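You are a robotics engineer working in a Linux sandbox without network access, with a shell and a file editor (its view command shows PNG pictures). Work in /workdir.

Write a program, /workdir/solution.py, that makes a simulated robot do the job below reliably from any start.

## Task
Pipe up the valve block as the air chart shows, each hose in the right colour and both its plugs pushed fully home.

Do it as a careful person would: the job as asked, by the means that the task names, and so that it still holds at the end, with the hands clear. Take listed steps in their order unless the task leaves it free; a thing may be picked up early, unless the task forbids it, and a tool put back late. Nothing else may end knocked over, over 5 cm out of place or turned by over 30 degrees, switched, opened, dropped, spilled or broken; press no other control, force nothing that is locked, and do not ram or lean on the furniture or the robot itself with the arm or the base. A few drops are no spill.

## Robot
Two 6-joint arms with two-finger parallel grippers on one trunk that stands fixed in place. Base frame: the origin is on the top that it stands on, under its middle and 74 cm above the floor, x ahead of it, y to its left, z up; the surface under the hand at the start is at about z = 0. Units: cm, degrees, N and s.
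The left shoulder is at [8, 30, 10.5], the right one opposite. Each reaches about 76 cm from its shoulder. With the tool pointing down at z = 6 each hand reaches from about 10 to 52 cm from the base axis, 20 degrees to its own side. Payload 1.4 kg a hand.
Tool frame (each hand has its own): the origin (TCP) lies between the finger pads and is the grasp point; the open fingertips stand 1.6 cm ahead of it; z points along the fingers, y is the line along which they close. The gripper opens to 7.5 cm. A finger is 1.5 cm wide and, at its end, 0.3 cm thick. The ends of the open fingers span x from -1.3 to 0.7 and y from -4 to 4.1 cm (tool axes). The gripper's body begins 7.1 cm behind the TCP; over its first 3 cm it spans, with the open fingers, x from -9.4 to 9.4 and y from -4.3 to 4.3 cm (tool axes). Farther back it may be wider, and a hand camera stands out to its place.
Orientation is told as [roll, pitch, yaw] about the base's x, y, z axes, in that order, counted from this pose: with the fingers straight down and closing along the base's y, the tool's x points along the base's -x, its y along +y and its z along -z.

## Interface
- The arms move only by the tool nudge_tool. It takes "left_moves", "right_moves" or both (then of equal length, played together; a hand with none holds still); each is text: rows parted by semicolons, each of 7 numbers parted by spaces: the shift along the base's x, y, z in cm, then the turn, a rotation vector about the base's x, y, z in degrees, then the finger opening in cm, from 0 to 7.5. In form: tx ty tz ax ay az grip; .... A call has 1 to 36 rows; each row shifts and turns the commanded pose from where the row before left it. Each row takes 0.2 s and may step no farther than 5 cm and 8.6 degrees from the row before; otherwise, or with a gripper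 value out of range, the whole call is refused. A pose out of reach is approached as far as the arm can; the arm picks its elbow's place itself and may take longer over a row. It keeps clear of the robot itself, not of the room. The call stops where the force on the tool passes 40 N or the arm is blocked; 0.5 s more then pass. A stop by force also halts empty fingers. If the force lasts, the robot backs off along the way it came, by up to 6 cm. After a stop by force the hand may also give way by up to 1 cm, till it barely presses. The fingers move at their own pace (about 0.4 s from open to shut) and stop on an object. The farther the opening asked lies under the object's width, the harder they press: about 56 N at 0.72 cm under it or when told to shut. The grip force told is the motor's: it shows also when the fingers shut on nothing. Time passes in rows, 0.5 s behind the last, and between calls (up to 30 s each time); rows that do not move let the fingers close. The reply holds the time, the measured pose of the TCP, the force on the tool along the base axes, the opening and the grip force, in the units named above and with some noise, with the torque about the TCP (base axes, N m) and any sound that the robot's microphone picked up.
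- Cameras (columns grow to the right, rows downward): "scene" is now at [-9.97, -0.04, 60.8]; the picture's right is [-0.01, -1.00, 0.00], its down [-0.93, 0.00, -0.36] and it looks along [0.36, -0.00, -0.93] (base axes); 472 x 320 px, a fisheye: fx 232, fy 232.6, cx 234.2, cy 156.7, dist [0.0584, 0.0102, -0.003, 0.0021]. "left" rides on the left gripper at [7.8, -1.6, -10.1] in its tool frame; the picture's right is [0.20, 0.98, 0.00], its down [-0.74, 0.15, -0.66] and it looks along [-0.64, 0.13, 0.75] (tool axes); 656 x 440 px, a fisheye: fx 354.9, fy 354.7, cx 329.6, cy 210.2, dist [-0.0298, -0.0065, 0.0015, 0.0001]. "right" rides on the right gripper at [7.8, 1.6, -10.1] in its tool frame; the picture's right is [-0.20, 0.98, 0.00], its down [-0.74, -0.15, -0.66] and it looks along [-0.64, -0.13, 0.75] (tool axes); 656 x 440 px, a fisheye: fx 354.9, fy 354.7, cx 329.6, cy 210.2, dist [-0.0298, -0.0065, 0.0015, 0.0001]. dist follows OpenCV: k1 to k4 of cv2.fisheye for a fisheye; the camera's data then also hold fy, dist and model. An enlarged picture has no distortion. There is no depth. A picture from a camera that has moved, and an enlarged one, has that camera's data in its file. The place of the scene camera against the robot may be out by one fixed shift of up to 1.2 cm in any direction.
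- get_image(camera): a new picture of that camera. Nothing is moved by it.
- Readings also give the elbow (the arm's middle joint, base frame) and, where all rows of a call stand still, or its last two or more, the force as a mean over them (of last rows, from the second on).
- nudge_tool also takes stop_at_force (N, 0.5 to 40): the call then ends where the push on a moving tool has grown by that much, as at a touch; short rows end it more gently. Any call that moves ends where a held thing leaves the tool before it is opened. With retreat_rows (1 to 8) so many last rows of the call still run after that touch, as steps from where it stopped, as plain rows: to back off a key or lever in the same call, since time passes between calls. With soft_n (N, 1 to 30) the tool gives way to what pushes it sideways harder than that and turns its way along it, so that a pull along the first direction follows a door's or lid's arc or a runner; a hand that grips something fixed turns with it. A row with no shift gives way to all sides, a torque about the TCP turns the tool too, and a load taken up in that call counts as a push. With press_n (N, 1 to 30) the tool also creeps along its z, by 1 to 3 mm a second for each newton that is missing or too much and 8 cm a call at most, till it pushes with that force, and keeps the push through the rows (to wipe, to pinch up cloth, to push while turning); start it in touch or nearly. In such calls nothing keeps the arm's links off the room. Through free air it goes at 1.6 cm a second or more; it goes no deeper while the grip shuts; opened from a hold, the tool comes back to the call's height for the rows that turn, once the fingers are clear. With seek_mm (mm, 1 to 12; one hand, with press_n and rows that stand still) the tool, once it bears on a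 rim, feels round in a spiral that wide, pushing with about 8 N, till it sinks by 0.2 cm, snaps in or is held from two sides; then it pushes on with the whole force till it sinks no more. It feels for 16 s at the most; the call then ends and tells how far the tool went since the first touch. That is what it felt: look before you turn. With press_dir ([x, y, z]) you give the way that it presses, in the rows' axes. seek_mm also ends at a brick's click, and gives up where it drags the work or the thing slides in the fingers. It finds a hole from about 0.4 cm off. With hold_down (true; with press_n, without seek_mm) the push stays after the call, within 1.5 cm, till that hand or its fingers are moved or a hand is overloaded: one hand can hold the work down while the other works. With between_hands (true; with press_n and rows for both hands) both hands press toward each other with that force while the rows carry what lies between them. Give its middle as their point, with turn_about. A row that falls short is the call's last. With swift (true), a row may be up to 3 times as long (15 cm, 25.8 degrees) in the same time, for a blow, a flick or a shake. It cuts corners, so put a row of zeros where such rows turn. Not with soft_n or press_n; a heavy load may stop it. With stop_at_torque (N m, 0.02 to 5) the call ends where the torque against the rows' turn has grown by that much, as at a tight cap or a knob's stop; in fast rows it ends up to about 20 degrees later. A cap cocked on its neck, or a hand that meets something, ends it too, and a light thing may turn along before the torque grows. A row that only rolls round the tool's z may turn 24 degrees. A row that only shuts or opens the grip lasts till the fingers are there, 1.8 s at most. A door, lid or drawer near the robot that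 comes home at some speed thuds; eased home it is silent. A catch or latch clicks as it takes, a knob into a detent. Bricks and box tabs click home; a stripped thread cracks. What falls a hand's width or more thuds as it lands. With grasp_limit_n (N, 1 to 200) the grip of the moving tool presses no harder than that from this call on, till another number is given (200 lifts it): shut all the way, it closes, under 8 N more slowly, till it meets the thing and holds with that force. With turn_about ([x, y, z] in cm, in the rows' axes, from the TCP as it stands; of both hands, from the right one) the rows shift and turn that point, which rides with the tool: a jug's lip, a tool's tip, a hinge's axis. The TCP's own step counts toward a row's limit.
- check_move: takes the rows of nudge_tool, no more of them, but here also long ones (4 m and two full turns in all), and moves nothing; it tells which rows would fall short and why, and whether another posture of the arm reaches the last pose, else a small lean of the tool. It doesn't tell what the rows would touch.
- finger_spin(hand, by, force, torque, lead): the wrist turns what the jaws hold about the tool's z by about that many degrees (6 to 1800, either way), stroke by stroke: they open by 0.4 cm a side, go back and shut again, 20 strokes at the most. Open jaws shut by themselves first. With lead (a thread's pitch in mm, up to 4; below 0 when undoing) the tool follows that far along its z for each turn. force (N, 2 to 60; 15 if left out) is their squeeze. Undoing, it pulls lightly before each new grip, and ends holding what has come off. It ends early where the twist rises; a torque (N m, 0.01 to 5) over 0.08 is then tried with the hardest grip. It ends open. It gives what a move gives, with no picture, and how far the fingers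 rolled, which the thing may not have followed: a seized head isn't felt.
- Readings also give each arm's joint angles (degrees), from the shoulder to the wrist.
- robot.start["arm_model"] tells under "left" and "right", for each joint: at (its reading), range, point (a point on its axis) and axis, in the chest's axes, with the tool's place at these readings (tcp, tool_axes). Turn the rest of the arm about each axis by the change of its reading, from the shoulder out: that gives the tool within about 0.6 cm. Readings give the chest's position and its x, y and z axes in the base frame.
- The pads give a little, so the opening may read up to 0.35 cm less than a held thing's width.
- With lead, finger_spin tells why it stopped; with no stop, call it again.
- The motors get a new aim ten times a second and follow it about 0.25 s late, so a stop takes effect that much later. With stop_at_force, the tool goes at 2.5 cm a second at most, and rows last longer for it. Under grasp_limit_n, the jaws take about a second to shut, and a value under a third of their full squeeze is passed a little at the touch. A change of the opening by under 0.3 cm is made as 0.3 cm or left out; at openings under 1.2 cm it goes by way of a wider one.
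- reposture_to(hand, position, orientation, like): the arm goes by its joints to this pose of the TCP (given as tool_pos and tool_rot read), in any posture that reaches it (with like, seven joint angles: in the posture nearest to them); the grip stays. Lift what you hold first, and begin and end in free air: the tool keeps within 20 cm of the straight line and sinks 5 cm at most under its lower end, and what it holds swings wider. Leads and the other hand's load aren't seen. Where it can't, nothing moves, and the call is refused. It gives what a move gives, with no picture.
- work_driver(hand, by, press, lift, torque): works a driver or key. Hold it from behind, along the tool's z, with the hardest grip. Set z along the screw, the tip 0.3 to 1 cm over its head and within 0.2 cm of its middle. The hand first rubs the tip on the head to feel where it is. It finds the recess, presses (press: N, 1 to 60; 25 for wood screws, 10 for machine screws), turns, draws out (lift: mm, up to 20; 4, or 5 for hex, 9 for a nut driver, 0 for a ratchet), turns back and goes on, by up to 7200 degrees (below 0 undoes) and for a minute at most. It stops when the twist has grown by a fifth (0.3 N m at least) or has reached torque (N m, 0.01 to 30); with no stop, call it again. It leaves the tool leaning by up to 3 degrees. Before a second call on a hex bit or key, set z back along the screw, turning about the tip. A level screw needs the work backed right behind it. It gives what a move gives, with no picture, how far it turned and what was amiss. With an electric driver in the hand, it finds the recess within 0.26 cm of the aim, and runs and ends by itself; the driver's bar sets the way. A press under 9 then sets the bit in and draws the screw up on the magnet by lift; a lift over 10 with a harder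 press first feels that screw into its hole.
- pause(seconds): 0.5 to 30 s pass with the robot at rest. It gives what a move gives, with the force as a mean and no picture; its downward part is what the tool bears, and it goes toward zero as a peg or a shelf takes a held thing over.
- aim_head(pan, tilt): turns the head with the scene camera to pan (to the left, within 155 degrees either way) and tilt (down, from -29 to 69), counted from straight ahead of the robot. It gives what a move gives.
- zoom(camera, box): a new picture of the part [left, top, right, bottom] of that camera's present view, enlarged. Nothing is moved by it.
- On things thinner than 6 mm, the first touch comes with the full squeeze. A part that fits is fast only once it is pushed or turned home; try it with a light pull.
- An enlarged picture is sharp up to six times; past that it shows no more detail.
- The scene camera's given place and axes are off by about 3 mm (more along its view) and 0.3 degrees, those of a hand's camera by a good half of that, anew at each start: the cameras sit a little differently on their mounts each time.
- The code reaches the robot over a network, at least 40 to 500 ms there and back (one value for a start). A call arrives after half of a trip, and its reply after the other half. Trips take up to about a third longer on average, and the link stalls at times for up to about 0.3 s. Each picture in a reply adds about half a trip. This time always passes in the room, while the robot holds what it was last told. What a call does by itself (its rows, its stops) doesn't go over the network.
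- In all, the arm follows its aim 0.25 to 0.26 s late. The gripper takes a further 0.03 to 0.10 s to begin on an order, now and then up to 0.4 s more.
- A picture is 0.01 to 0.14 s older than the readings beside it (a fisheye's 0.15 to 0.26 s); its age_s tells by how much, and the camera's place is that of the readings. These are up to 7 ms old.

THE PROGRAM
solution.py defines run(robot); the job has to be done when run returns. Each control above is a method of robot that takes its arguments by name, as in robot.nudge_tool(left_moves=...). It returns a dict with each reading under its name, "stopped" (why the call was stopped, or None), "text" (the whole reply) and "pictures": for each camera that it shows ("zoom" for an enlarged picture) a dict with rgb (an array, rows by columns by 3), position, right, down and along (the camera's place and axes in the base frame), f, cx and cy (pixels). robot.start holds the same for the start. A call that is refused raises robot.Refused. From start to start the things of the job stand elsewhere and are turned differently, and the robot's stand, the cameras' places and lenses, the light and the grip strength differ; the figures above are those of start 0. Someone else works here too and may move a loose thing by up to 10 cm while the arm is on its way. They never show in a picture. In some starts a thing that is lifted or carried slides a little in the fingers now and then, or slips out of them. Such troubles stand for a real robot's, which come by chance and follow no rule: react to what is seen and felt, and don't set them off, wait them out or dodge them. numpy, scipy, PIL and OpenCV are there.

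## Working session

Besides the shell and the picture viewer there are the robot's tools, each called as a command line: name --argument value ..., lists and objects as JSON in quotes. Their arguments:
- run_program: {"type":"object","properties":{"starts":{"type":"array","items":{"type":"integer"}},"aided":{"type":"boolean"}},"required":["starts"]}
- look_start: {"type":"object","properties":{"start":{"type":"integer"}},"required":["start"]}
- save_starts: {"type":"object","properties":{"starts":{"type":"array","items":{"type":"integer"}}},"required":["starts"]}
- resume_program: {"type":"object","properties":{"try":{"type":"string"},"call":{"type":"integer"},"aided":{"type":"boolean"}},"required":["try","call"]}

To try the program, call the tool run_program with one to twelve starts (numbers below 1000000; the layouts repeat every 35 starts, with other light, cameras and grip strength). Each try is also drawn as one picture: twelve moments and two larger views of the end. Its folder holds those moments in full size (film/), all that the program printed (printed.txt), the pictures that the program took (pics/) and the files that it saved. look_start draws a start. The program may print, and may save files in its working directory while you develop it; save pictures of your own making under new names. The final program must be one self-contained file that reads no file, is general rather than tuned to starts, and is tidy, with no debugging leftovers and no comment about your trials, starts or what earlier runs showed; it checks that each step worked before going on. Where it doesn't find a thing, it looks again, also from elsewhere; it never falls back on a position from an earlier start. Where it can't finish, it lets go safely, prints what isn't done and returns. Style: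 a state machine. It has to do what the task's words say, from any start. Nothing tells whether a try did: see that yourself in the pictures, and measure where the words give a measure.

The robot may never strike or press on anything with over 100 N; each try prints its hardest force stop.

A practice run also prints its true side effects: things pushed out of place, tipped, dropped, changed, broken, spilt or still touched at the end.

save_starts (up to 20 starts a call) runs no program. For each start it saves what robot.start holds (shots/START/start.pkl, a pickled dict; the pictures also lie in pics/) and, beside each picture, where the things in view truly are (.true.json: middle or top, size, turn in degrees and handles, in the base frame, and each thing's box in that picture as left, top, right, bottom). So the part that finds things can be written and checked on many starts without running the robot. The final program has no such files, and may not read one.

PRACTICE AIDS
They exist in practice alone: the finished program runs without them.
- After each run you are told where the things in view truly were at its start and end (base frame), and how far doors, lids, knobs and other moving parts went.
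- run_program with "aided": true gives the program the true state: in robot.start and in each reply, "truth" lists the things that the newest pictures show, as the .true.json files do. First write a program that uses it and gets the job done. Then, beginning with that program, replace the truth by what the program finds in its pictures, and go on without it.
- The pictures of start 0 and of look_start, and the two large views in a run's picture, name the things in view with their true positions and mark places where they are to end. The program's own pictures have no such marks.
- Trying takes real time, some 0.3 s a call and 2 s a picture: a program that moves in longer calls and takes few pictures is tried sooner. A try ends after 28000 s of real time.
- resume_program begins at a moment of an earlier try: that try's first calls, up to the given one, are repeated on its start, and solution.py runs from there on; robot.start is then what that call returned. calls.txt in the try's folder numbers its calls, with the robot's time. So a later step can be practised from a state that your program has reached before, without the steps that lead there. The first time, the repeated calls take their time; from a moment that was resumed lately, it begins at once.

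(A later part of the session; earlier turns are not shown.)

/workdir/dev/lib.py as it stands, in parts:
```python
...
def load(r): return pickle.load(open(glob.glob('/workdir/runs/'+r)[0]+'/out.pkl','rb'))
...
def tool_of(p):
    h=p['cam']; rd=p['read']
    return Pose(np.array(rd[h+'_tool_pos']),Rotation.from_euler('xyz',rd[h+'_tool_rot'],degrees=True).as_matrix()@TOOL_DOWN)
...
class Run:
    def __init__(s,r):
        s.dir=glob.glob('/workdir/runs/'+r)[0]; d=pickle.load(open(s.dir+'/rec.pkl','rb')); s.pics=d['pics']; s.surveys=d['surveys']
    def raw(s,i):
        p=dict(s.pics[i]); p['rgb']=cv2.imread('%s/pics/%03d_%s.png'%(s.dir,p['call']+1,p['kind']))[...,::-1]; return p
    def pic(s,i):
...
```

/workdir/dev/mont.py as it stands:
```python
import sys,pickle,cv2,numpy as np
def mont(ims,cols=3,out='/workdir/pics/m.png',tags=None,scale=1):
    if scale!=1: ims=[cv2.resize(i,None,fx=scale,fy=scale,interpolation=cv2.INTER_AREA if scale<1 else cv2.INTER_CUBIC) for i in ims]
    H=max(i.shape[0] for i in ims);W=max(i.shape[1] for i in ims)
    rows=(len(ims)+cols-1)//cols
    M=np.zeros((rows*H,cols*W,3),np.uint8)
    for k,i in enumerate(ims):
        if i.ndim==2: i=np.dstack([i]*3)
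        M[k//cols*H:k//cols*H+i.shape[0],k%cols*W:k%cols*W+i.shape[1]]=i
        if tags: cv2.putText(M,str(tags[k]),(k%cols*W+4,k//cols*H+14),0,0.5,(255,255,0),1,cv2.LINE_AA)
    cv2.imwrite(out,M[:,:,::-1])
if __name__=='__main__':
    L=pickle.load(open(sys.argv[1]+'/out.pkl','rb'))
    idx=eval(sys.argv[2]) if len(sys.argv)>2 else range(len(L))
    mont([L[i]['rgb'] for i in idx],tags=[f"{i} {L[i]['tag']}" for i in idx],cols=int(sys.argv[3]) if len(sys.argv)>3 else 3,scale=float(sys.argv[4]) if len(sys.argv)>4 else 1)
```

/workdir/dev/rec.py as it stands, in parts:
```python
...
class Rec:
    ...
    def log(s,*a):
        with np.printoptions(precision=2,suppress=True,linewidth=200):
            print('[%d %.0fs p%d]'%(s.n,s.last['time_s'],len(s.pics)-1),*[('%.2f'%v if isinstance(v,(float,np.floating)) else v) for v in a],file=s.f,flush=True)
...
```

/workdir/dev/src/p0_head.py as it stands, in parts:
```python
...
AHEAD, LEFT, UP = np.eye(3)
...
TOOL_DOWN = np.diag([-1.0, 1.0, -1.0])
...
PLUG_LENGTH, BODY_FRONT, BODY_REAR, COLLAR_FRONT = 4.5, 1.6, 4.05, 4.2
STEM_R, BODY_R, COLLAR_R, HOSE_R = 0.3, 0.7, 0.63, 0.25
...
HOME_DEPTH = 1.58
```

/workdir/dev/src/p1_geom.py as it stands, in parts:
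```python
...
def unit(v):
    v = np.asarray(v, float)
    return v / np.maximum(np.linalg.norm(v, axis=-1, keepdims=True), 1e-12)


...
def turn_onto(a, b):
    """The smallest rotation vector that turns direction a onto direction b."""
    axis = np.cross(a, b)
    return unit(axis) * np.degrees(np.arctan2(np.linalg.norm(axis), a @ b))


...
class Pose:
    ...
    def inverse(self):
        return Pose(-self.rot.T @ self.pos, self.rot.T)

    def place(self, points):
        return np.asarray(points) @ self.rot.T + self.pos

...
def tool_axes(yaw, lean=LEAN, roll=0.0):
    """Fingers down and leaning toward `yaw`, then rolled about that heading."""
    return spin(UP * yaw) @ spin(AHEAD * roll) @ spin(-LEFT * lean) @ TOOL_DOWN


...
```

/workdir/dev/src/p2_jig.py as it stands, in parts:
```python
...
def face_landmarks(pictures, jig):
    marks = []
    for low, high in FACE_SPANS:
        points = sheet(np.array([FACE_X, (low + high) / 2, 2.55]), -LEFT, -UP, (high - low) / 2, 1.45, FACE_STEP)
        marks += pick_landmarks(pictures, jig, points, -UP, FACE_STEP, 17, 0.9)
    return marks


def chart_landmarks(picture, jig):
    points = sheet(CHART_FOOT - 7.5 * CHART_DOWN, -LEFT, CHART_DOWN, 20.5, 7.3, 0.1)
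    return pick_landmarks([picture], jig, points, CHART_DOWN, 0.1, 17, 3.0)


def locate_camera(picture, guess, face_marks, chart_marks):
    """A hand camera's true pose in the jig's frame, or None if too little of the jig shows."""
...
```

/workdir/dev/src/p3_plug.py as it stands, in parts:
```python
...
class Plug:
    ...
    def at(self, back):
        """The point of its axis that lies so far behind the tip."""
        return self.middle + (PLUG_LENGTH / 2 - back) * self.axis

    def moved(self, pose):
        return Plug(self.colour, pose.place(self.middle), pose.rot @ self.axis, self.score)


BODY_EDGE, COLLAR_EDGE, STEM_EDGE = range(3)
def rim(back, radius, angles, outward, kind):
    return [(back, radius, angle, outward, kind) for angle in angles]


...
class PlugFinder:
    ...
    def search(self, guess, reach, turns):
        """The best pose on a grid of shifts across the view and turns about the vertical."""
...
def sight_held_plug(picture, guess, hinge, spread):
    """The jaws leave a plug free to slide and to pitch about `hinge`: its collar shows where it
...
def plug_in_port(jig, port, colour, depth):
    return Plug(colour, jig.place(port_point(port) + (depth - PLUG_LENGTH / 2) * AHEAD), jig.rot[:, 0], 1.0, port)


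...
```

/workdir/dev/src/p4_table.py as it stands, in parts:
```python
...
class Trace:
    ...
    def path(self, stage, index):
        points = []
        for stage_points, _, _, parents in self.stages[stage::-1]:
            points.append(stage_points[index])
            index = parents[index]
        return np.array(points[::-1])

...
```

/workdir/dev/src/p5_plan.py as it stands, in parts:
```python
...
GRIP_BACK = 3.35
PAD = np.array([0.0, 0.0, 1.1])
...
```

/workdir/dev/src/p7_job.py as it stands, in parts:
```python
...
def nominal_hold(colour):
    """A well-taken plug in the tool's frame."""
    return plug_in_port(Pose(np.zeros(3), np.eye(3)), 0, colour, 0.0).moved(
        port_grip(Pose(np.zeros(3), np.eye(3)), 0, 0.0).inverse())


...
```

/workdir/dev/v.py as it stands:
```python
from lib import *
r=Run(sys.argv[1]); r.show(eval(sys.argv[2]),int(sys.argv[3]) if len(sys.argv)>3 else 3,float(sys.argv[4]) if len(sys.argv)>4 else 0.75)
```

View /workdir/pics/m.png

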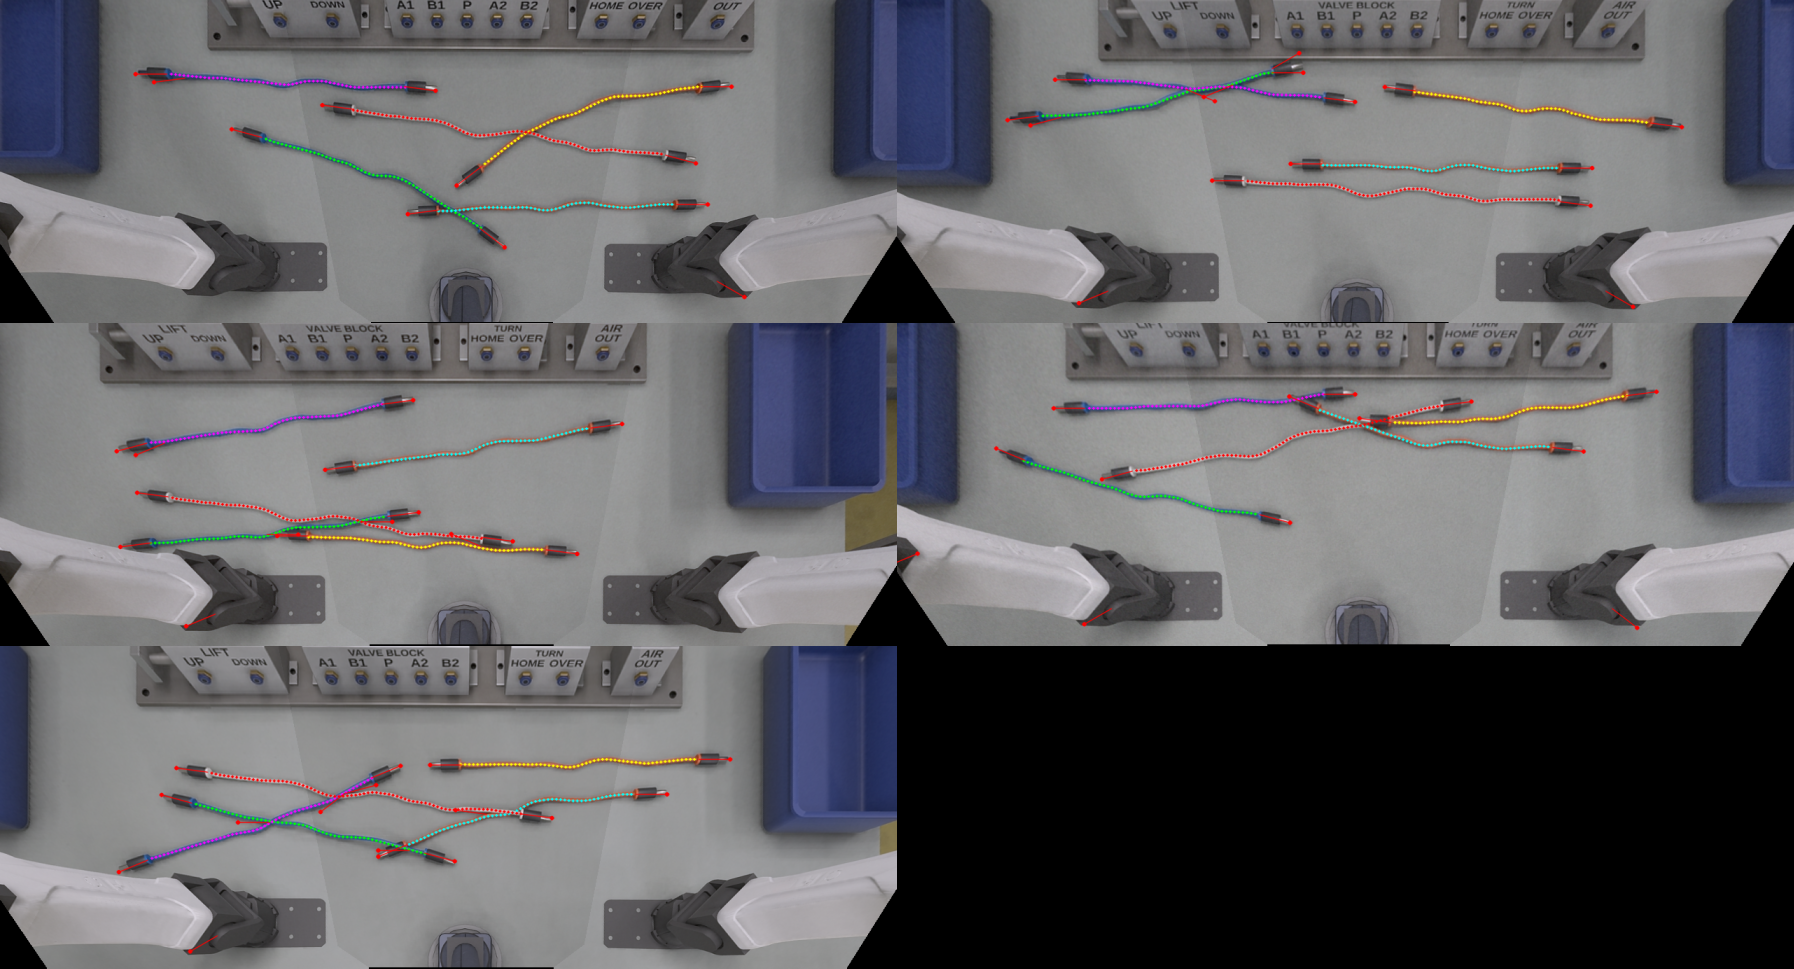

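```bash
cd /workdir; ls runs/013_start2/pics | grep png | wc -l;  ls runs/013_start2/pics | grep png | tr '\n' ' ' | cut -c1-1500; echo; ls runs/013_start2/pics | grep png | tail -5; cd dev; python -c "
from lib import *
r=Run('013_start2'); print([(p['call'],p['kind']) for p in r.pics[:30]], len(r.pics))"
```

```text
268
000_left.png 000_right.png 000_scene.png 005_scene.png 006_zoom.png 007_zoom.png 008_zoom.png 009_zoom.png 010_zoom.png 011_zoom.png 012_zoom.png 013_zoom.png 014_zoom.png 015_zoom.png 019_left.png 020_zoom.png 023_zoom.png 025_zoom.png 029_zoom.png 030_left.png 032_left.png 034_left.png 037_left.png 039_left.png 042_left.png 044_left.png 046_left.png 054_left.png 060_left.png 063_left.png 066_left.png 069_left.png 075_zoom.png 076_zoom.png 077_zoom.png 081_right.png 082_zoom.png 084_zoom.png 086_zoom.png 091_zoom.png 092_right.png 094_right.png 096_right.png 099_right.png 101_right.png 108_right.png 110_right.png 113_right.png 116_right.png 118_right.png 125_zoom.png 126_zoom.png 127_zoom.png 131_right.png 132_zoom.png 134_zoom.png 137_zoom.png 139_zoom.png 143_zoom.png 144_right.png 146_right.png 148_right.png 150_right.png 152_right.png 155_right.png 157_right.png 159_right.png 165_right.png 169_zoom.png 170_right.png 172_right.png 174_right.png 176_right.png 179_right.png 185_right.png 188_zoom.png 189_right.png 192_right.png 194_right.png 196_right.png 198_right.png 205_right.png 209_right.png 211_right.png 214_right.png 217_right.png 223_zoom.png 224_zoom.png 225_zoom.png 228_right.png 230_zoom.png 232_zoom.png 234_zoom.png 238_zoom.png 239_right.png 241_right.png 243_right.png 245_right.png 247_right.png 249_right.png 256_right.png 259_right.png 261_right.png 264_right.png 266_right.png 272_zoom.png 273_zoom.png 274_zoom.png 276_right.png 277_zoom.png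 279_zoom.png 281_

665_right.png
667_right.png
672_zoom.png
673_zoom.png
674_zoom.png
[(4, 'scene'), (5, 'zoom'), (6, 'zoom'), (7, 'zoom'), (8, 'zoom'), (9, 'zoom'), (10, 'zoom'), (11, 'zoom'), (12, 'zoom'), (13, 'zoom'), (14, 'zoom'), (17, 'left'), (18, 'zoom'), (20, 'zoom'), (22, 'zoom'), (25, 'zoom'), (26, 'left'), (28, 'left'), (30, 'left'), (32, 'left'), (34, 'left'), (36, 'left'), (38, 'left'), (40, 'left'), (46, 'left'), (51, 'left'), (53, 'left'), (56, 'left'), (58, 'left'), (63, 'zoom')] 265
```

```bash
cd /workdir/dev; python - <<'EOF'
s=open('lib.py').read()
s=s.replace("s.surveys=d['surveys']\n","s.surveys=d['surveys']\n        s.files=sorted([f for f in glob.glob(s.dir+'/pics/*.png') if not f.split('/')[-1].startswith('000')],key=lambda f:int(f.split('/')[-1].split('_')[0]))\n")
s=s.replace("cv2.imread('%s/pics/%03d_%s.png'%(s.dir,p['call']+1,p['kind']))","cv2.imread(s.files[i])")
open('lib.py','w').write(s)
EOF
python v.py 013_start2 "[108,109,137,224,227,228]"
```

```text
(no output)
```

View /workdir/pics/m.png

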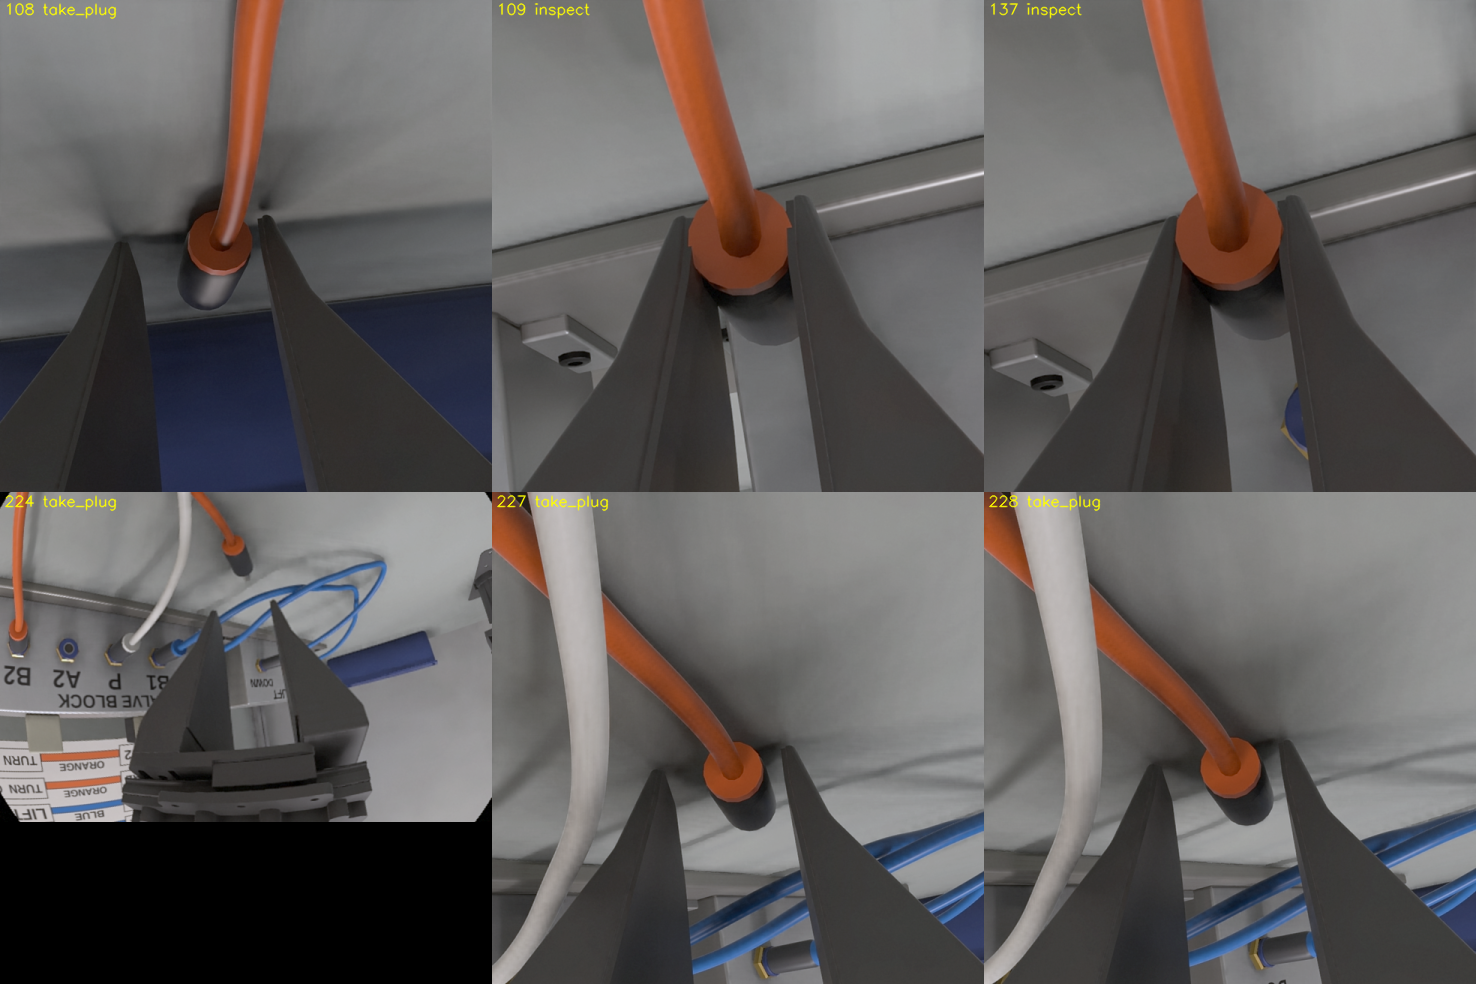

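```bash
cd /workdir; cat > dev/grips.py <<'EOF'
import re,sys,glob,numpy as np
for d in sorted(sum([glob.glob('/workdir/runs/'+a) for a in sys.argv[1:]],[])):
    L=open(d+'/log.txt').read().split('\n'); print('==',d[14:])
    for i,l in enumerate(L):
        if 'at grip' in l:
            v=np.array(re.search(r'grip \[([^]]*)\]',l).group(1).split(),float)
            prev=next(x for x in L[i::-1] if ' F [' in x); nxt=next(x for x in L[i:] if ' F [' in x)
            F=lambda x:re.search(r'F (\[[^]]*\])',x).group(1)
            held=next((x for x in L[i:i+9] if 'held' in x),'')
            h=np.array(re.search(r'held \[([^]]*)\]',held).group(1).split(),float) if held else np.zeros(3)
            print(l.split()[0],'below %.2f ahead %.2f side %.2f'%(v[0]*.62+v[2]*.79,-v[0]*.79+v[2]*.62,v[1]),F(prev),F(nxt),nxt.split(' w ')[1][:4],'held below %.2f ahead %.2f'%(h[0]*.62+h[2]*.79,-h[0]*.79+h[2]*.62),held.split('pitch')[-1])
EOF
python dev/grips.py '013*'
```

```text
== 013_start0
[22 below 0.03 ahead -0.28 side -0.01 [-0.1, 0.9, 0.7] [-1.49, 0.92, 2.72] 1.25 held below -0.06 ahead -0.34  -0.70 0.59
[64 below 0.05 ahead 0.19 side -0.08 [-0.2, -2.5, 4.0] [-2.7, -1.69, 6.63] 1.17 held below -0.21 ahead -0.18  -1.10 0.61
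[125 below 0.34 ahead 0.09 side -0.06 [-2.0, -11.9, 22.8] [-0.75, -9.4, 19.15] 1.17 held below 0.31 ahead 0.03  -0.00 0.64
[171 below 0.38 ahead -0.09 side 0.34 [-5.3, 7.2, 22.5] [-5.45, 4.56, 20.33] 1.17 held below 0.26 ahead -0.53  1.40 0.66
[281 below 0.19 ahead 0.10 side 0.14 [0.3, 0.5, 0.7] [0.21, -1.18, 0.55] 1.25 held below -0.02 ahead -0.38  -0.50 0.62
[325 below 0.18 ahead 0.16 side 0.03 [0.3, -0.4, 1.0] [-0.1, -0.27, 0.61] 1.17 held below -0.01 ahead -0.18  0.10 0.61
[369 below 0.69 ahead -0.30 side -0.03 [-16.3, -4.3, 35.6] [-11.42, -5.03, 27.9] 1.17 held below 0.54 ahead -0.35  1.80 0.65
[432 below 0.27 ahead -0.54 side -0.06 [-6.1, 9.3, 12.6] [-4.0, 4.97, 7.46] 1.22 held below 0.17 ahead -0.41  -0.70 0.67
[518 below 0.33 ahead 0.16 side 0.09 [-1.2, -4.5, 13.4] [-1.63, -6.98, 8.12] 1.17 held below 0.32 ahead 0.26  -1.70 0.46
[580 below 0.28 ahead -0.03 side 0.34 [-3.8, -8.6, 18.2] [-1.48, -6.18, 13.65] 1.20 held below 0.29 ahead -0.17  0.60 0.66
[624 below -0.02 ahead -0.08 side 0.09 [-0.8, -0.5, 0.3] [-0.12, 0.05, 0.46] 1.22 held below -0.09 ahead 0.06  1.20 0.52
== 013_start2
[22 below 0.03 ahead -0.07 side 0.06 [0.0, 2.1, 6.6] [-0.58, 1.18, 3.97] 1.25 held below -0.02 ahead -0.26  0.40 0.61
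[73 below 0.19 ahead 0.05 side 0.27 [-0.6, 6.7, 15.0] [-1.64, 4.42, 12.26] 1.23 held below 0.19 ahead -0.00  -0.40 0.64
[117 below 0.39 ahead -0.63 side -0.49 [-2.0, -5.0, -0.2] [-0.23, -2.54, 1.06] 1.15 held below 0.75 ahead -0.10  1.40 0.36
[203 below 0.26 ahead 0.23 side 0.01 [-2.6, -7.8, 17.0] [-0.36, -4.02, 8.75] 1.23 held below 0.22 ahead 0.25  -0.80 0.63
[247 below 0.21 ahead -0.08 side 0.26 [-2.1, 1.8, 5.1] [-1.82, 1.2, 3.86] 1.18 held below 0.41 ahead 0.60  -2.00 0.59
[309 below 0.27 ahead -0.02 side 0.35 [-7.3, 5.9, 22.3] [-7.26, 3.2, 17.64] 1.15 held below 0.23 ahead -0.13  0.70 0.62
[400 below -0.01 ahead -0.25 side -0.21 [-2.3, -2.5, 11.8] [-0.72, -1.69, 6.02] 1.18 held below -0.11 ahead -0.32  3.20 0.61
[441 below 0.15 ahead -0.25 side -0.08 [-0.1, 0.5, 0.0] [-0.47, 1.33, 2.48] 1.25 held below 0.02 ahead -0.38  -0.00 0.62
[486 below 0.15 ahead 0.04 side 0.16 [0.3, -0.9, 1.6] [-0.47, 0.24, 0.87] 1.18 held below 0.10 ahead -0.09  -0.00 0.62
[531 below 0.33 ahead 0.15 side 0.18 [-8.2, -10.9, 24.5] [-6.81, -12.02, 24.21] 1.18 held below 0.24 ahead 0.06  1.10 0.61
[590 below 0.22 ahead -0.20 side 0.29 [-3.4, 4.6, 14.9] [-1.11, 5.32, 14.34] 1.18 held below 0.15 ahead 0.02  2.30 0.53
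```

```bash
cd /workdir/dev; cat > drift.py <<'EOF'
from lib import *
import re
tip=nominal_hold('blue').at(0)
def pose(l):
    m=re.search(r'n \d+ (\[[^]]*\]) (\[[^]]*\])',l); return Pose(np.array(eval(m.group(1))),Rotation.from_euler('xyz',eval(m.group(2)),degrees=True).as_matrix()@TOOL_DOWN)
for d in sorted(sum([glob.glob('/workdir/runs/'+a) for a in sys.argv[1:]],[])):
    L=open(d+'/log.txt').read().split('\n'); print('==',d[14:])
    for i,l in enumerate(L):
        if 'STATE push' in l:
            p0=next(x for x in L[i::-1] if ' F [' in x); t0=np.array(re.search(r'tip \[([^]]*)\]',next(x for x in L[i::-1] if ' tip [' in x)).group(1).split(),float)
            nx=[x for x in L[i:i+14] if ' F [' in x][:3]; t1=np.array(re.search(r'tip \[([^]]*)\]',next(x for x in L[i:] if ' tip [' in x)).group(1).split(),float)
            print(p0.split()[4][0],'%4.0f'%pose(p0).pos[1],t0,*[t0+pose(x).place(tip)-pose(p0).place(tip) for x in nx],t1,'ok' if t1[0]>0.6 else 'MISS')
EOF
python drift.py '013*'
```

```text
== 013_start0
l    9 [-0.53 -0.01  0.04] [ 0.06  0.04 -0.03] [0.1  0.02 0.02] [0.38 0.02 0.19] [1.04 0.03 0.09] ok
l   30 [-0.37 -0.02 -0.01] [-0.14 -0.09 -0.08] [-0.08 -0.03 -0.  ] [-0.   -0.    0.04] [-0.12 -0.   -0.04] MISS
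l   30 [-0.36 -0.04 -0.01] [-0.18 -0.05 -0.09] [ 0.17 -0.05  0.18] [ 0.5  -0.03  0.21] [1.44 0.03 0.1 ] ok
r    1 [-0.41  0.   -0.03] [ 0.08 -0.06 -0.05] [ 0.37 -0.    0.1 ] [ 0.57 -0.03  0.11] [1.06 0.03 0.07] ok
r  -18 [-0.18  0.06  0.04] [-0.07 -0.06 -0.2 ] [-0.05  0.07 -0.16] [ 0.01 -0.07 -0.1 ] [-0.09 -0.03 -0.23] MISS
r  -18 [-0.36 -0.01 -0.05] [-0.12 -0.02 -0.18] [-0.06 -0.04 -0.12] [-0.01 -0.04 -0.08] [-0.12  0.   -0.2 ] MISS
r  -18 [-0.29  0.05  0.13] [ 0.04 -0.13  0.  ] [ 0.16 -0.07  0.09] [ 0.48 -0.07  0.11] [ 0.51 -0.07 -0.02] MISS
l   13 [-0.33 -0.04 -0.04] [-0.04 -0.01 -0.1 ] [-0.04 -0.08 -0.01] [ 0.08 -0.02  0.03] [0.79 0.03 0.11] ok
l   23 [-0.43 -0.03 -0.05] [-0.1  -0.05 -0.11] [ 0.2  -0.09  0.14] [ 0.54 -0.06  0.14] [1.47 0.   0.09] ok
r  -18 [-0.33  0.   -0.01] [ 0.   -0.03 -0.12] [ 0.05 -0.   -0.09] [ 0.09 -0.02 -0.06] [-0.06 -0.01 -0.2 ] MISS
r  -18 [-0.35 -0.04  0.01] [ 0.05  0.03 -0.01] [0.1  0.02 0.01] [ 0.22 -0.01  0.09] [0.94 0.06 0.07] ok
l  -12 [-0.42  0.05  0.02] [ 0.11  0.1  -0.05] [0.21 0.07 0.03] [0.54 0.04 0.12] [1.03 0.04 0.07] ok
r    5 [-0.37  0.   -0.04] [ 0.05 -0.21 -0.09] [ 0.12 -0.24 -0.11] [ 0.21 -0.26 -0.07] [ 0.06 -0.19 -0.14] MISS
r    5 [-0.51  0.01  0.07] [0.24 0.01 0.03] [0.38 0.01 0.07] [ 0.62 -0.04  0.11] [1.02 0.03 0.06] ok
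r   -3 [-0.33 -0.08 -0.04] [-0.03 -0.04 -0.09] [0.25 0.01 0.12] [0.57 0.02 0.15] [1.03 0.04 0.07] ok
r  -29 [-0.31 -0.06  0.02] [ 0.08 -0.06 -0.08] [ 0.14 -0.09 -0.04] [ 0.18 -0.15 -0.06] [ 0.06 -0.03 -0.18] MISS
r  -28 [-0.11  0.05 -0.  ] [ 0.05  0.01 -0.09] [ 0.09  0.04 -0.05] [ 0.18 -0.02 -0.02] [ 0.05  0.06 -0.16] MISS
r  -29 [-0.24 -0.05  0.21] [ 0.1  -0.16  0.2 ] [ 0.18 -0.13  0.24] [ 0.33 -0.12  0.25] [0.89 0.04 0.12] ok
== 013_start2
l    3 [-0.2  -0.06 -0.01] [0.08 0.09 0.06] [0.16 0.04 0.12] [0.26 0.07 0.13] [0.46 0.01 0.08] MISS
r  -18 [-0.36 -0.05 -0.07] [ 0.04 -0.07 -0.12] [ 0.14 -0.07 -0.07] [0.47 0.04 0.17] [1.61 0.01 0.04] ok
r    1 [-0.17  0.08  0.02] [0.07 0.01 0.06] [0.23 0.12 0.21] [0.34 0.03 0.17] [0.19 0.13 0.16] MISS
r    1 [-0.36  0.01 -0.05] [-0.14 -0.03 -0.18] [-0.14  0.   -0.15] [-0.06 -0.02 -0.1 ] [-0.2   0.04 -0.2 ] MISS
r    1 [-0.41 -0.05  0.14] [-0.04 -0.04  0.03] [-0.   -0.06  0.08] [ 0.09 -0.12  0.13] [0.81 0.06 0.2 ] ok
r   -8 [-0.31 -0.04 -0.01] [ 0.04 -0.02 -0.1 ] [ 0.4  -0.02  0.05] [ 0.71 -0.14  0.12] [ 1.22 -0.03  0.03] ok
r  -23 [-0.26  0.05  0.07] [-0.04 -0.06 -0.06] [0.57 0.13 0.44] [0.69 0.02 0.02] [ 0.52  0.25 -0.15] MISS
r  -23 [-0.14 -0.06  0.03] [ 0.01 -0.09 -0.19] [ 0.07 -0.06 -0.1 ] [ 0.18 -0.18  0.03] [ 0.01 -0.14 -0.17] MISS
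r  -23 [-0.17  0.08 -0.03] [ 0.04  0.05 -0.22] [ 0.1   0.09 -0.14] [ 0.17 -0.   -0.1 ] [-0.    0.14 -0.33] MISS
r  -23 [-0.42  0.02  0.12] [ 0.15 -0.03  0.1 ] [ 0.44 -0.01  0.11] [ 0.65 -0.02  0.14] [1.14 0.02 0.05] ok
l   25 [-0.52 -0.04 -0.01] [-0.    0.02 -0.  ] [ 0.12 -0.06  0.08] [0.36 0.02 0.14] [0.95 0.04 0.04] ok
l    7 [-0.33 -0.04 -0.  ] [ 0.18 -0.    0.08] [0.39 0.05 0.07] [0.54 0.08 0.14] [1.   0.01 0.05] ok
l   18 [-0.38 -0.04 -0.03] [ 0.08  0.08 -0.04] [0.13 0.08 0.01] [0.45 0.06 0.15] [1.03 0.02 0.05] ok
r   -3 [-0.26 -0.04 -0.06] [ 0.13 -0.01 -0.1 ] [ 0.45 -0.    0.04] [ 1.02 -0.03  0.08] [1.14 0.04 0.05] ok
r  -34 [-0.46  0.03 -0.  ] [ 0.07  0.08 -0.05] [0.33 0.1  0.1 ] [0.55 0.05 0.15] [1.15 0.06 0.02] ok
```

```bash
cd /workdir/dev; cat > offs.py <<'EOF'
from lib import *
import re
vec=lambda l,k:np.array(re.search(k+r' \[([^]]*)\]',l).group(1).split(),float)
for d in sorted(sum([glob.glob('/workdir/runs/'+a) for a in sys.argv[1:]],[])):
    L=open(d+'/log.txt').read().split('\n'); print('==',d[14:]); r=Run(d[14:])
    for i,l in enumerate(L):
        if ' offset ' in l and ' sight ' in L[i+1]:
            k=int(l.split()[2][1:-1]); cam=r.pics[k]; eye=np.array(cam['position']); s=vec(L[i+1],'sight'); g=s-vec(L[i+1],'moved'); o=vec(l,'offset')
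            ray=unit(s-eye); side=unit(np.cross(UP,ray)); up=np.cross(ray,side)
            print(k,'agree',l.split()[-1],'score',L[i+1].split('moved')[0].split()[-1],'raw %5.2f %5.2f'%((g-s)@side,(g-s)@up),'with offset %5.2f %5.2f'%((g+o-s)@side,(g+o-s)@up))
EOF
python offs.py '013*'; grep " port [0-9] [0-9N]" ../runs/013_start0/log.txt | awk '{a[$5]=a[$5]" "$6} END{for(k in a) print k,a[k]}'; grep " port [0-9] [0-9N]" ../runs/013_start2/log.txt | awk '{a[$5]=a[$5]" "$6} END{for(k in a) print k,a[k]}'; python v.py 013_start0 "[202,203,207,211,183,240]"
```

```text
== 013_start0
11 agree 0.78 score 0.65 raw -0.62 -0.53 with offset -0.12  0.46
28 agree 0.79 score 0.61 raw  0.81  0.70 with offset -0.29  0.54
53 agree 0.85 score 0.65 raw  1.21  0.30 with offset -0.21  0.41
72 agree 0.66 score 0.63 raw -0.13 -0.21 with offset -0.12  0.28
121 agree 0.81 score 0.64 raw -0.65 -0.30 with offset  0.01  0.43
139 agree 0.71 score 0.60 raw  1.01  0.81 with offset -0.03  0.52
157 agree 0.77 score 0.66 raw  0.13  0.12 with offset  0.05  0.47
183 agree 0.51 score 0.62 raw -1.24 -0.28 with offset -0.55  1.56
202 agree 0.74 score 0.31 raw  0.42 -0.53 with offset -0.69 -0.14
215 agree 0.81 score 0.58 raw  1.57  0.07 with offset  0.08  0.69
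240 agree 0.57 score 0.59 raw  1.35 -0.02 with offset  0.20  1.26
259 agree 0.53 score 0.61 raw -0.32  0.10 with offset -0.50  1.01
== 013_start2
11 agree 0.70 score 0.64 raw -0.19 -1.04 with offset  0.10  0.31
32 agree 0.80 score 0.58 raw -0.01 -0.16 with offset  0.13  0.46
50 agree 0.81 score 0.62 raw -0.30 -1.14 with offset  0.25  0.40
86 agree 0.83 score 0.67 raw -0.07 -0.80 with offset -0.20  0.20
105 agree 0.76 score 0.58 raw -0.22 -0.23 with offset -0.16  0.34
132 agree 0.78 score 0.66 raw -0.04  0.08 with offset  0.12  0.43
171 agree 0.78 score 0.49 raw -0.12  0.73 with offset -0.24  0.61
188 agree 0.69 score 0.63 raw -0.98 -1.10 with offset -0.13  0.27
206 agree 0.79 score 0.60 raw -0.13  0.47 with offset -0.31  0.47
224 agree 0.63 score 0.63 raw -0.19 -0.55 with offset  0.10  0.84
247 agree 0.72 score 0.58 raw -0.10  0.13 with offset  0.14  0.29
0  1.67 1.67 1.67 1.67 1.67 1.67 1.67 1.67 1.67 1.70 1.67 1.67 1.67
1  1.67 1.64 1.67 1.64 1.67 1.67 1.70 1.67 1.67
2  1.70 1.70 1.70 1.70 1.70 1.70 1.70 1.70 1.70 1.70
3  1.73 1.70 1.70 1.70 1.70 1.70 1.70 1.70 1.70 1.70 1.70 1.70 1.70 1.70
4  1.64 1.64 1.64
5  1.73 1.70 1.70 1.70 1.70 1.70 1.73 1.70 1.73 1.70 1.73 1.70
6  1.70 1.70
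7  1.70 1.70 1.67 1.67 1.67 1.67 1.64
8  1.67 1.70 1.70 1.70 1.70 1.70 1.70 1.70
9  1.55
0  1.64 1.64 1.64 1.64 1.64 1.64
1  1.67 1.70 1.67 1.70
2  1.73 1.73 1.70 1.73 1.73
3  1.70 1.70 1.70 1.70 1.70 1.70 1.70 1.70 1.70 1.73 1.73 1.73
4  1.67 1.67 1.67 1.67 1.67 1.67 1.67 1.67 1.67 1.67
5  1.76 1.76 1.73
6  1.73 1.73 1.73 1.73 1.73 1.73 1.73 1.73 1.73
7  1.70 1.70 1.70 1.67 1.70 1.70 1.70 1.70 1.70 1.70 1.70
8  1.76 1.73 1.73 1.76 1.70 1.70 1.70
9  1.37
```

View /workdir/pics/m.png

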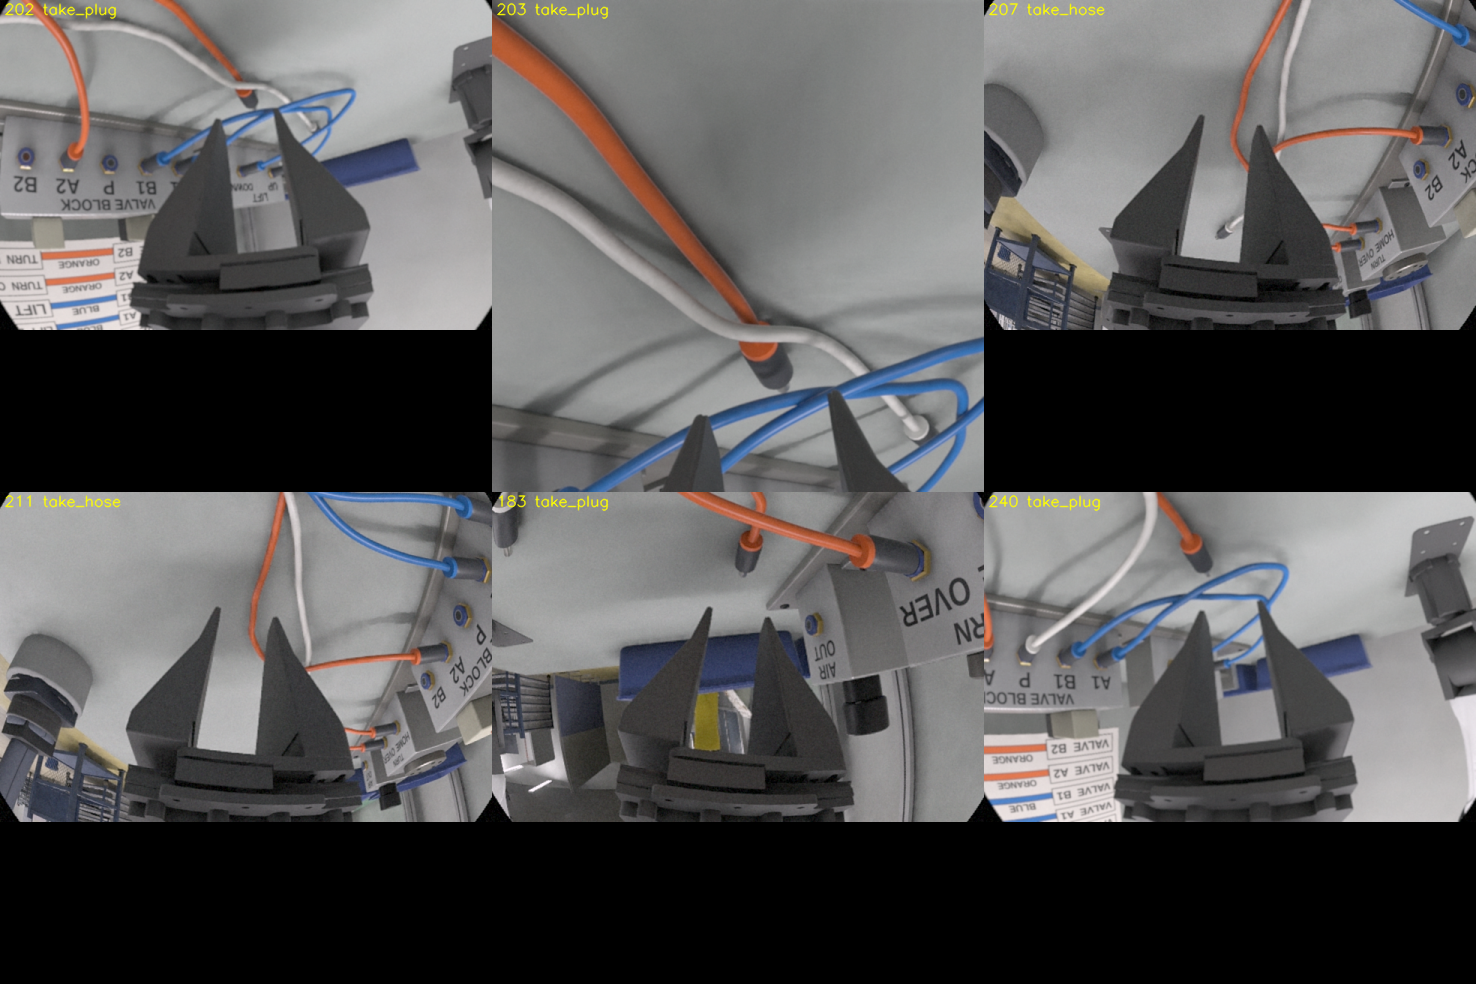

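```bash
cd /workdir/dev; cat >> lib.py <<'EOF'
def marks_of(r):
    P=[r.pic(i) for i in range(1,8)]; jig=Pose(*r.surveys[0]['jig'])
    return jig,face_landmarks(P[3:6],jig),chart_landmarks(P[6],jig)
def tool_pose(r,i):
    side=r.pics[i]['cam']; return tool_of(r.pics[i])
EOF
cat > heldset.py <<'EOF'
from lib import *
import re,os
out=pickle.load(open('held.pkl','rb')) if os.path.exists('held.pkl') else {}
for d in sorted(sum([glob.glob('/workdir/runs/'+a) for a in sys.argv[1:]],[])):
    name=d[14:]; L=open(d+'/log.txt').read().split('\n'); r=Run(name); jig,fm,cm=marks_of(r)
    pn=lambda l:int(l.split()[2][1:-1])
    for i,l in enumerate(L):
        if 'MOVE' in l: mv=l.split(); colour=mv[7]; port=int(re.search(r'port (\w+)',l).group(1).replace('None','0')); kind=mv[4]
        if ' held [' in l: hp=pn(l)
        if 'RESULT True' in l and kind=='fit':
            k=pn(next(x for x in L[i::-1] if 'STATE tug' in x))+1 if name<'014' else pn(l)
            pic=r.pic(k); cam=locate_camera(pic,jig.inverse()@pic.pose,fm,cm)
            if cam is None: continue
            tool=cam@pic.pose.inverse()@tool_pose(r,k)
            t=plug_in_port(Pose(np.zeros(3),np.eye(3)),port,colour,HOME_DEPTH).moved(tool.inverse())
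            out[name,hp]=(colour,t.middle,t.axis,r.pics[hp]['cam'])
pickle.dump(out,open('held.pkl','wb')); print(len(out))
EOF
python heldset.py '013*'
cat > heldtest.py <<'EOF'
from lib import *
D=pickle.load(open('held.pkl','rb')); R={}
def evaluate(f,verbose=True,keys=None):
    E=[]
    for (name,hp),(colour,m,a,side) in D.items():
        if keys and not name.startswith(keys): continue
        r=R.setdefault(name,Run(name)); pic=r.pic(hp); tool=tool_pose(r,hp); T=Plug(colour,m,a)
        h=f(pic,nominal_hold(colour).moved(tool),tool.rot[:,1],5.0).moved(tool.inverse())
        F=tool_axes(0); e=F@(h.at(0)-T.at(0)); c=F@(h.at(4.35)-T.at(4.35)); E.append(e)
        if verbose: print(name,hp,side[0],colour[0],'true seat',F@(T.at(GRIP_BACK)-PAD),'tip err',e,'collar err',c,'score %.2f'%h.score)
    E=np.array(E); print('mean',E.mean(0),'std',E.std(0),'max',np.abs(E-E.mean(0)).max(0))
if __name__=='__main__': evaluate(sight_held_plug)
EOF
python heldtest.py
```

```text
20
013_start0 15 l b true seat [-0.29 -0.09 -0.05] tip err [-0.03  0.    0.01] collar err [-0.03  0.04  0.03] score 0.59
013_start0 39 l b true seat [ 0.02 -0.08  0.07] tip err [-0.14  0.03  0.08] collar err [-0.14  0.02  0.08] score 0.61
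013_start0 58 r o true seat [ 0.11  0.03 -0.43] tip err [-0.07  0.09  0.09] collar err [-0.07  0.06  0.12] score 0.64
013_start0 125 l b true seat [-0.29 -0.07 -0.11] tip err [-0.04 -0.02  0.09] collar err [-0.04  0.02  0.13] score 0.62
013_start0 143 l b true seat [-0.05 -0.09 -0.08] tip err [-0.11 -0.01  0.03] collar err [-0.11  0.01  0.06] score 0.62
013_start0 169 r o true seat [-0.31  0.05 -0.6 ] tip err [-0.1   0.02 -0.01] collar err [-0.1  -0.02 -0.  ] score 0.66
013_start0 188 l o true seat [-0.36 -0.11 -0.31] tip err [-0.05 -0.05  0.06] collar err [-0.05  0.    0.12] score 0.67
013_start0 227 r w true seat [ 0.2   0.06 -0.34] tip err [-0.06  0.02  0.05] collar err [-0.06 -0.02  0.05] score 0.57
013_start0 245 r o true seat [-0.07  0.05 -0.38] tip err [-0.1   0.07 -0.06] collar err [-0.1   0.03 -0.02] score 0.66
013_start0 280 r w true seat [ 0.01  0.01 -0.03] tip err [0.02 0.06 0.09] collar err [0.02 0.06 0.1 ] score 0.54
013_start2 15 l b true seat [-0.11  0.13 -0.15] tip err [-0.07 -0.01  0.07] collar err [-0.07 -0.    0.08] score 0.61
013_start2 36 r o true seat [-0.05 -0.12 -0.17] tip err [ 0.04  0.08 -0.03] collar err [0.04 0.05 0.02] score 0.64
013_start2 72 r w true seat [-0.36 -0.09 -0.78] tip err [-0.2   0.09  0.14] collar err [-0.2   0.02  0.19] score 0.50
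013_start2 90 r o true seat [ 0.09 -0.09 -0.22] tip err [ 0.11 -0.02 -0.02] collar err [ 0.11 -0.05  0.02] score 0.63
013_start2 157 r o true seat [-0.2 -0.1 -0.3] tip err [-0.03  0.02  0.06] collar err [-0.03  0.01  0.1 ] score 0.62
013_start2 175 l b true seat [-0.12  0.09 -0.05] tip err [-0.11  0.04  0.07] collar err [-0.11  0.03  0.06] score 0.61
013_start2 192 l b true seat [-0.26  0.12 -0.18] tip err [-0.11  0.01 -0.  ] collar err [-0.11  0.02  0.02] score 0.62
013_start2 210 l b true seat [ 0.05  0.14 -0.24] tip err [-0.06 -0.01  0.02] collar err [-0.06 -0.    0.05] score 0.62
013_start2 229 r o true seat [-0.02 -0.09 -0.24] tip err [0.04 0.07 0.02] collar err [0.04 0.04 0.03] score 0.61
013_start2 252 r w true seat [-0.11 -0.15 -0.14] tip err [0.09 0.05 0.01] collar err [0.09 0.02 0.03] score 0.53
mean [-0.05  0.03  0.04] std [0.08 0.04 0.05] max [0.16 0.08 0.1 ]
```

```bash
cd /workdir/dev; cat > t21.py <<'EOF'
import heldtest as H, lib
from lib import *
r=Run('013_start2'); r0=Run('013_start0')
for cut in (90,70,60,50,40):
    lib.COLLAR_OUTLINE=(rim(COLLAR_FRONT, COLLAR_R, np.linspace(-cut,cut,17)*(80/90 if cut==90 else 1), 1, COLLAR_EDGE)+rim(PLUG_LENGTH, COLLAR_R, 180+np.linspace(-cut,cut,18)*(85/90 if cut==90 else 1), -1, COLLAR_EDGE))
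    print(cut,end=' '); H.evaluate(lib.sight_held_plug,False)
    for rr,hp,col in((r,109,'orange'),(r0,77,'orange'),(r0,87,'orange'),(r0,94,'orange'),(r,55,'white')):
        tool=tool_pose(rr,hp); n=nominal_hold(col); h=sight_held_plug(rr.pic(hp),n.moved(tool),tool.rot[:,1],5.0).moved(tool.inverse()); print('   ',hp,tool_axes(0)@(h.at(GRIP_BACK)-PAD),turn_onto(n.axis,h.axis)[1].round(1),round(h.score,2),end='')
    print()
EOF
python t21.py; python v.py 013_start0 "[77,87,94,169,220,263]"
```

```text
90 mean [-0.05  0.03  0.04] std [0.08 0.04 0.05] max [0.16 0.08 0.1 ]
    109 [ 0.59 -0.16 -0.39] -2.0 0.59    77 [-0.49  0.11 -0.29] 1.4 0.66    87 [-0.54  0.07 -0.21] -0.4 0.65    94 [-0.74  0.09  0.03] -11.8 0.65    55 [-0.14 -0.12 -0.76] 1.5 0.36
70 mean [-0.04  0.02  0.04] std [0.11 0.04 0.05] max [0.36 0.08 0.1 ]
    109 [ 0.67 -0.17 -0.41] -2.1 0.58    77 [-0.48  0.11 -0.29] 1.4 0.64    87 [-0.55  0.07 -0.2 ] -0.3 0.63    94 [-0.8   0.1   0.05] -11.7 0.63    55 [-0.14 -0.12 -0.77] 1.5 0.34
60 mean [-0.05  0.02  0.04] std [0.11 0.04 0.05] max [0.34 0.08 0.12]
    109 [ 0.7  -0.18 -0.42] -2.3 0.56    77 [-0.49  0.12 -0.29] 1.4 0.61    87 [-0.56  0.07 -0.2 ] -0.3 0.61    94 [-0.85  0.1   0.07] -11.8 0.61    55 [-1.37  0.03 -0.38] 2.6 0.36
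50 mean [-0.09  0.02  0.11] std [0.15 0.04 0.28] max [0.54 0.08 1.21]
    109 [ 0.71 -0.17 -0.42] -2.3 0.53    77 [-0.51  0.12 -0.29] 1.4 0.59    87 [-0.57  0.07 -0.2 ] -0.4 0.58    94 [-0.9   0.11  0.08] -11.7 0.58    55 [-1.44  0.04 -0.36] 2.7 0.36
40 mean [-0.2   0.04  0.13] std [0.43 0.07 0.22] max [1.81 0.27 0.58]
    109 [ 0.7  -0.15 -0.42] -2.4 0.49    77 [-0.47  0.11 -0.3 ] 1.4 0.55    87 [-0.59  0.08 -0.19] -0.2 0.54    94 [-1.02  0.12  0.13] -11.7 0.54    55 [-0.17 -0.13 -0.76] 1.5 0.34
```

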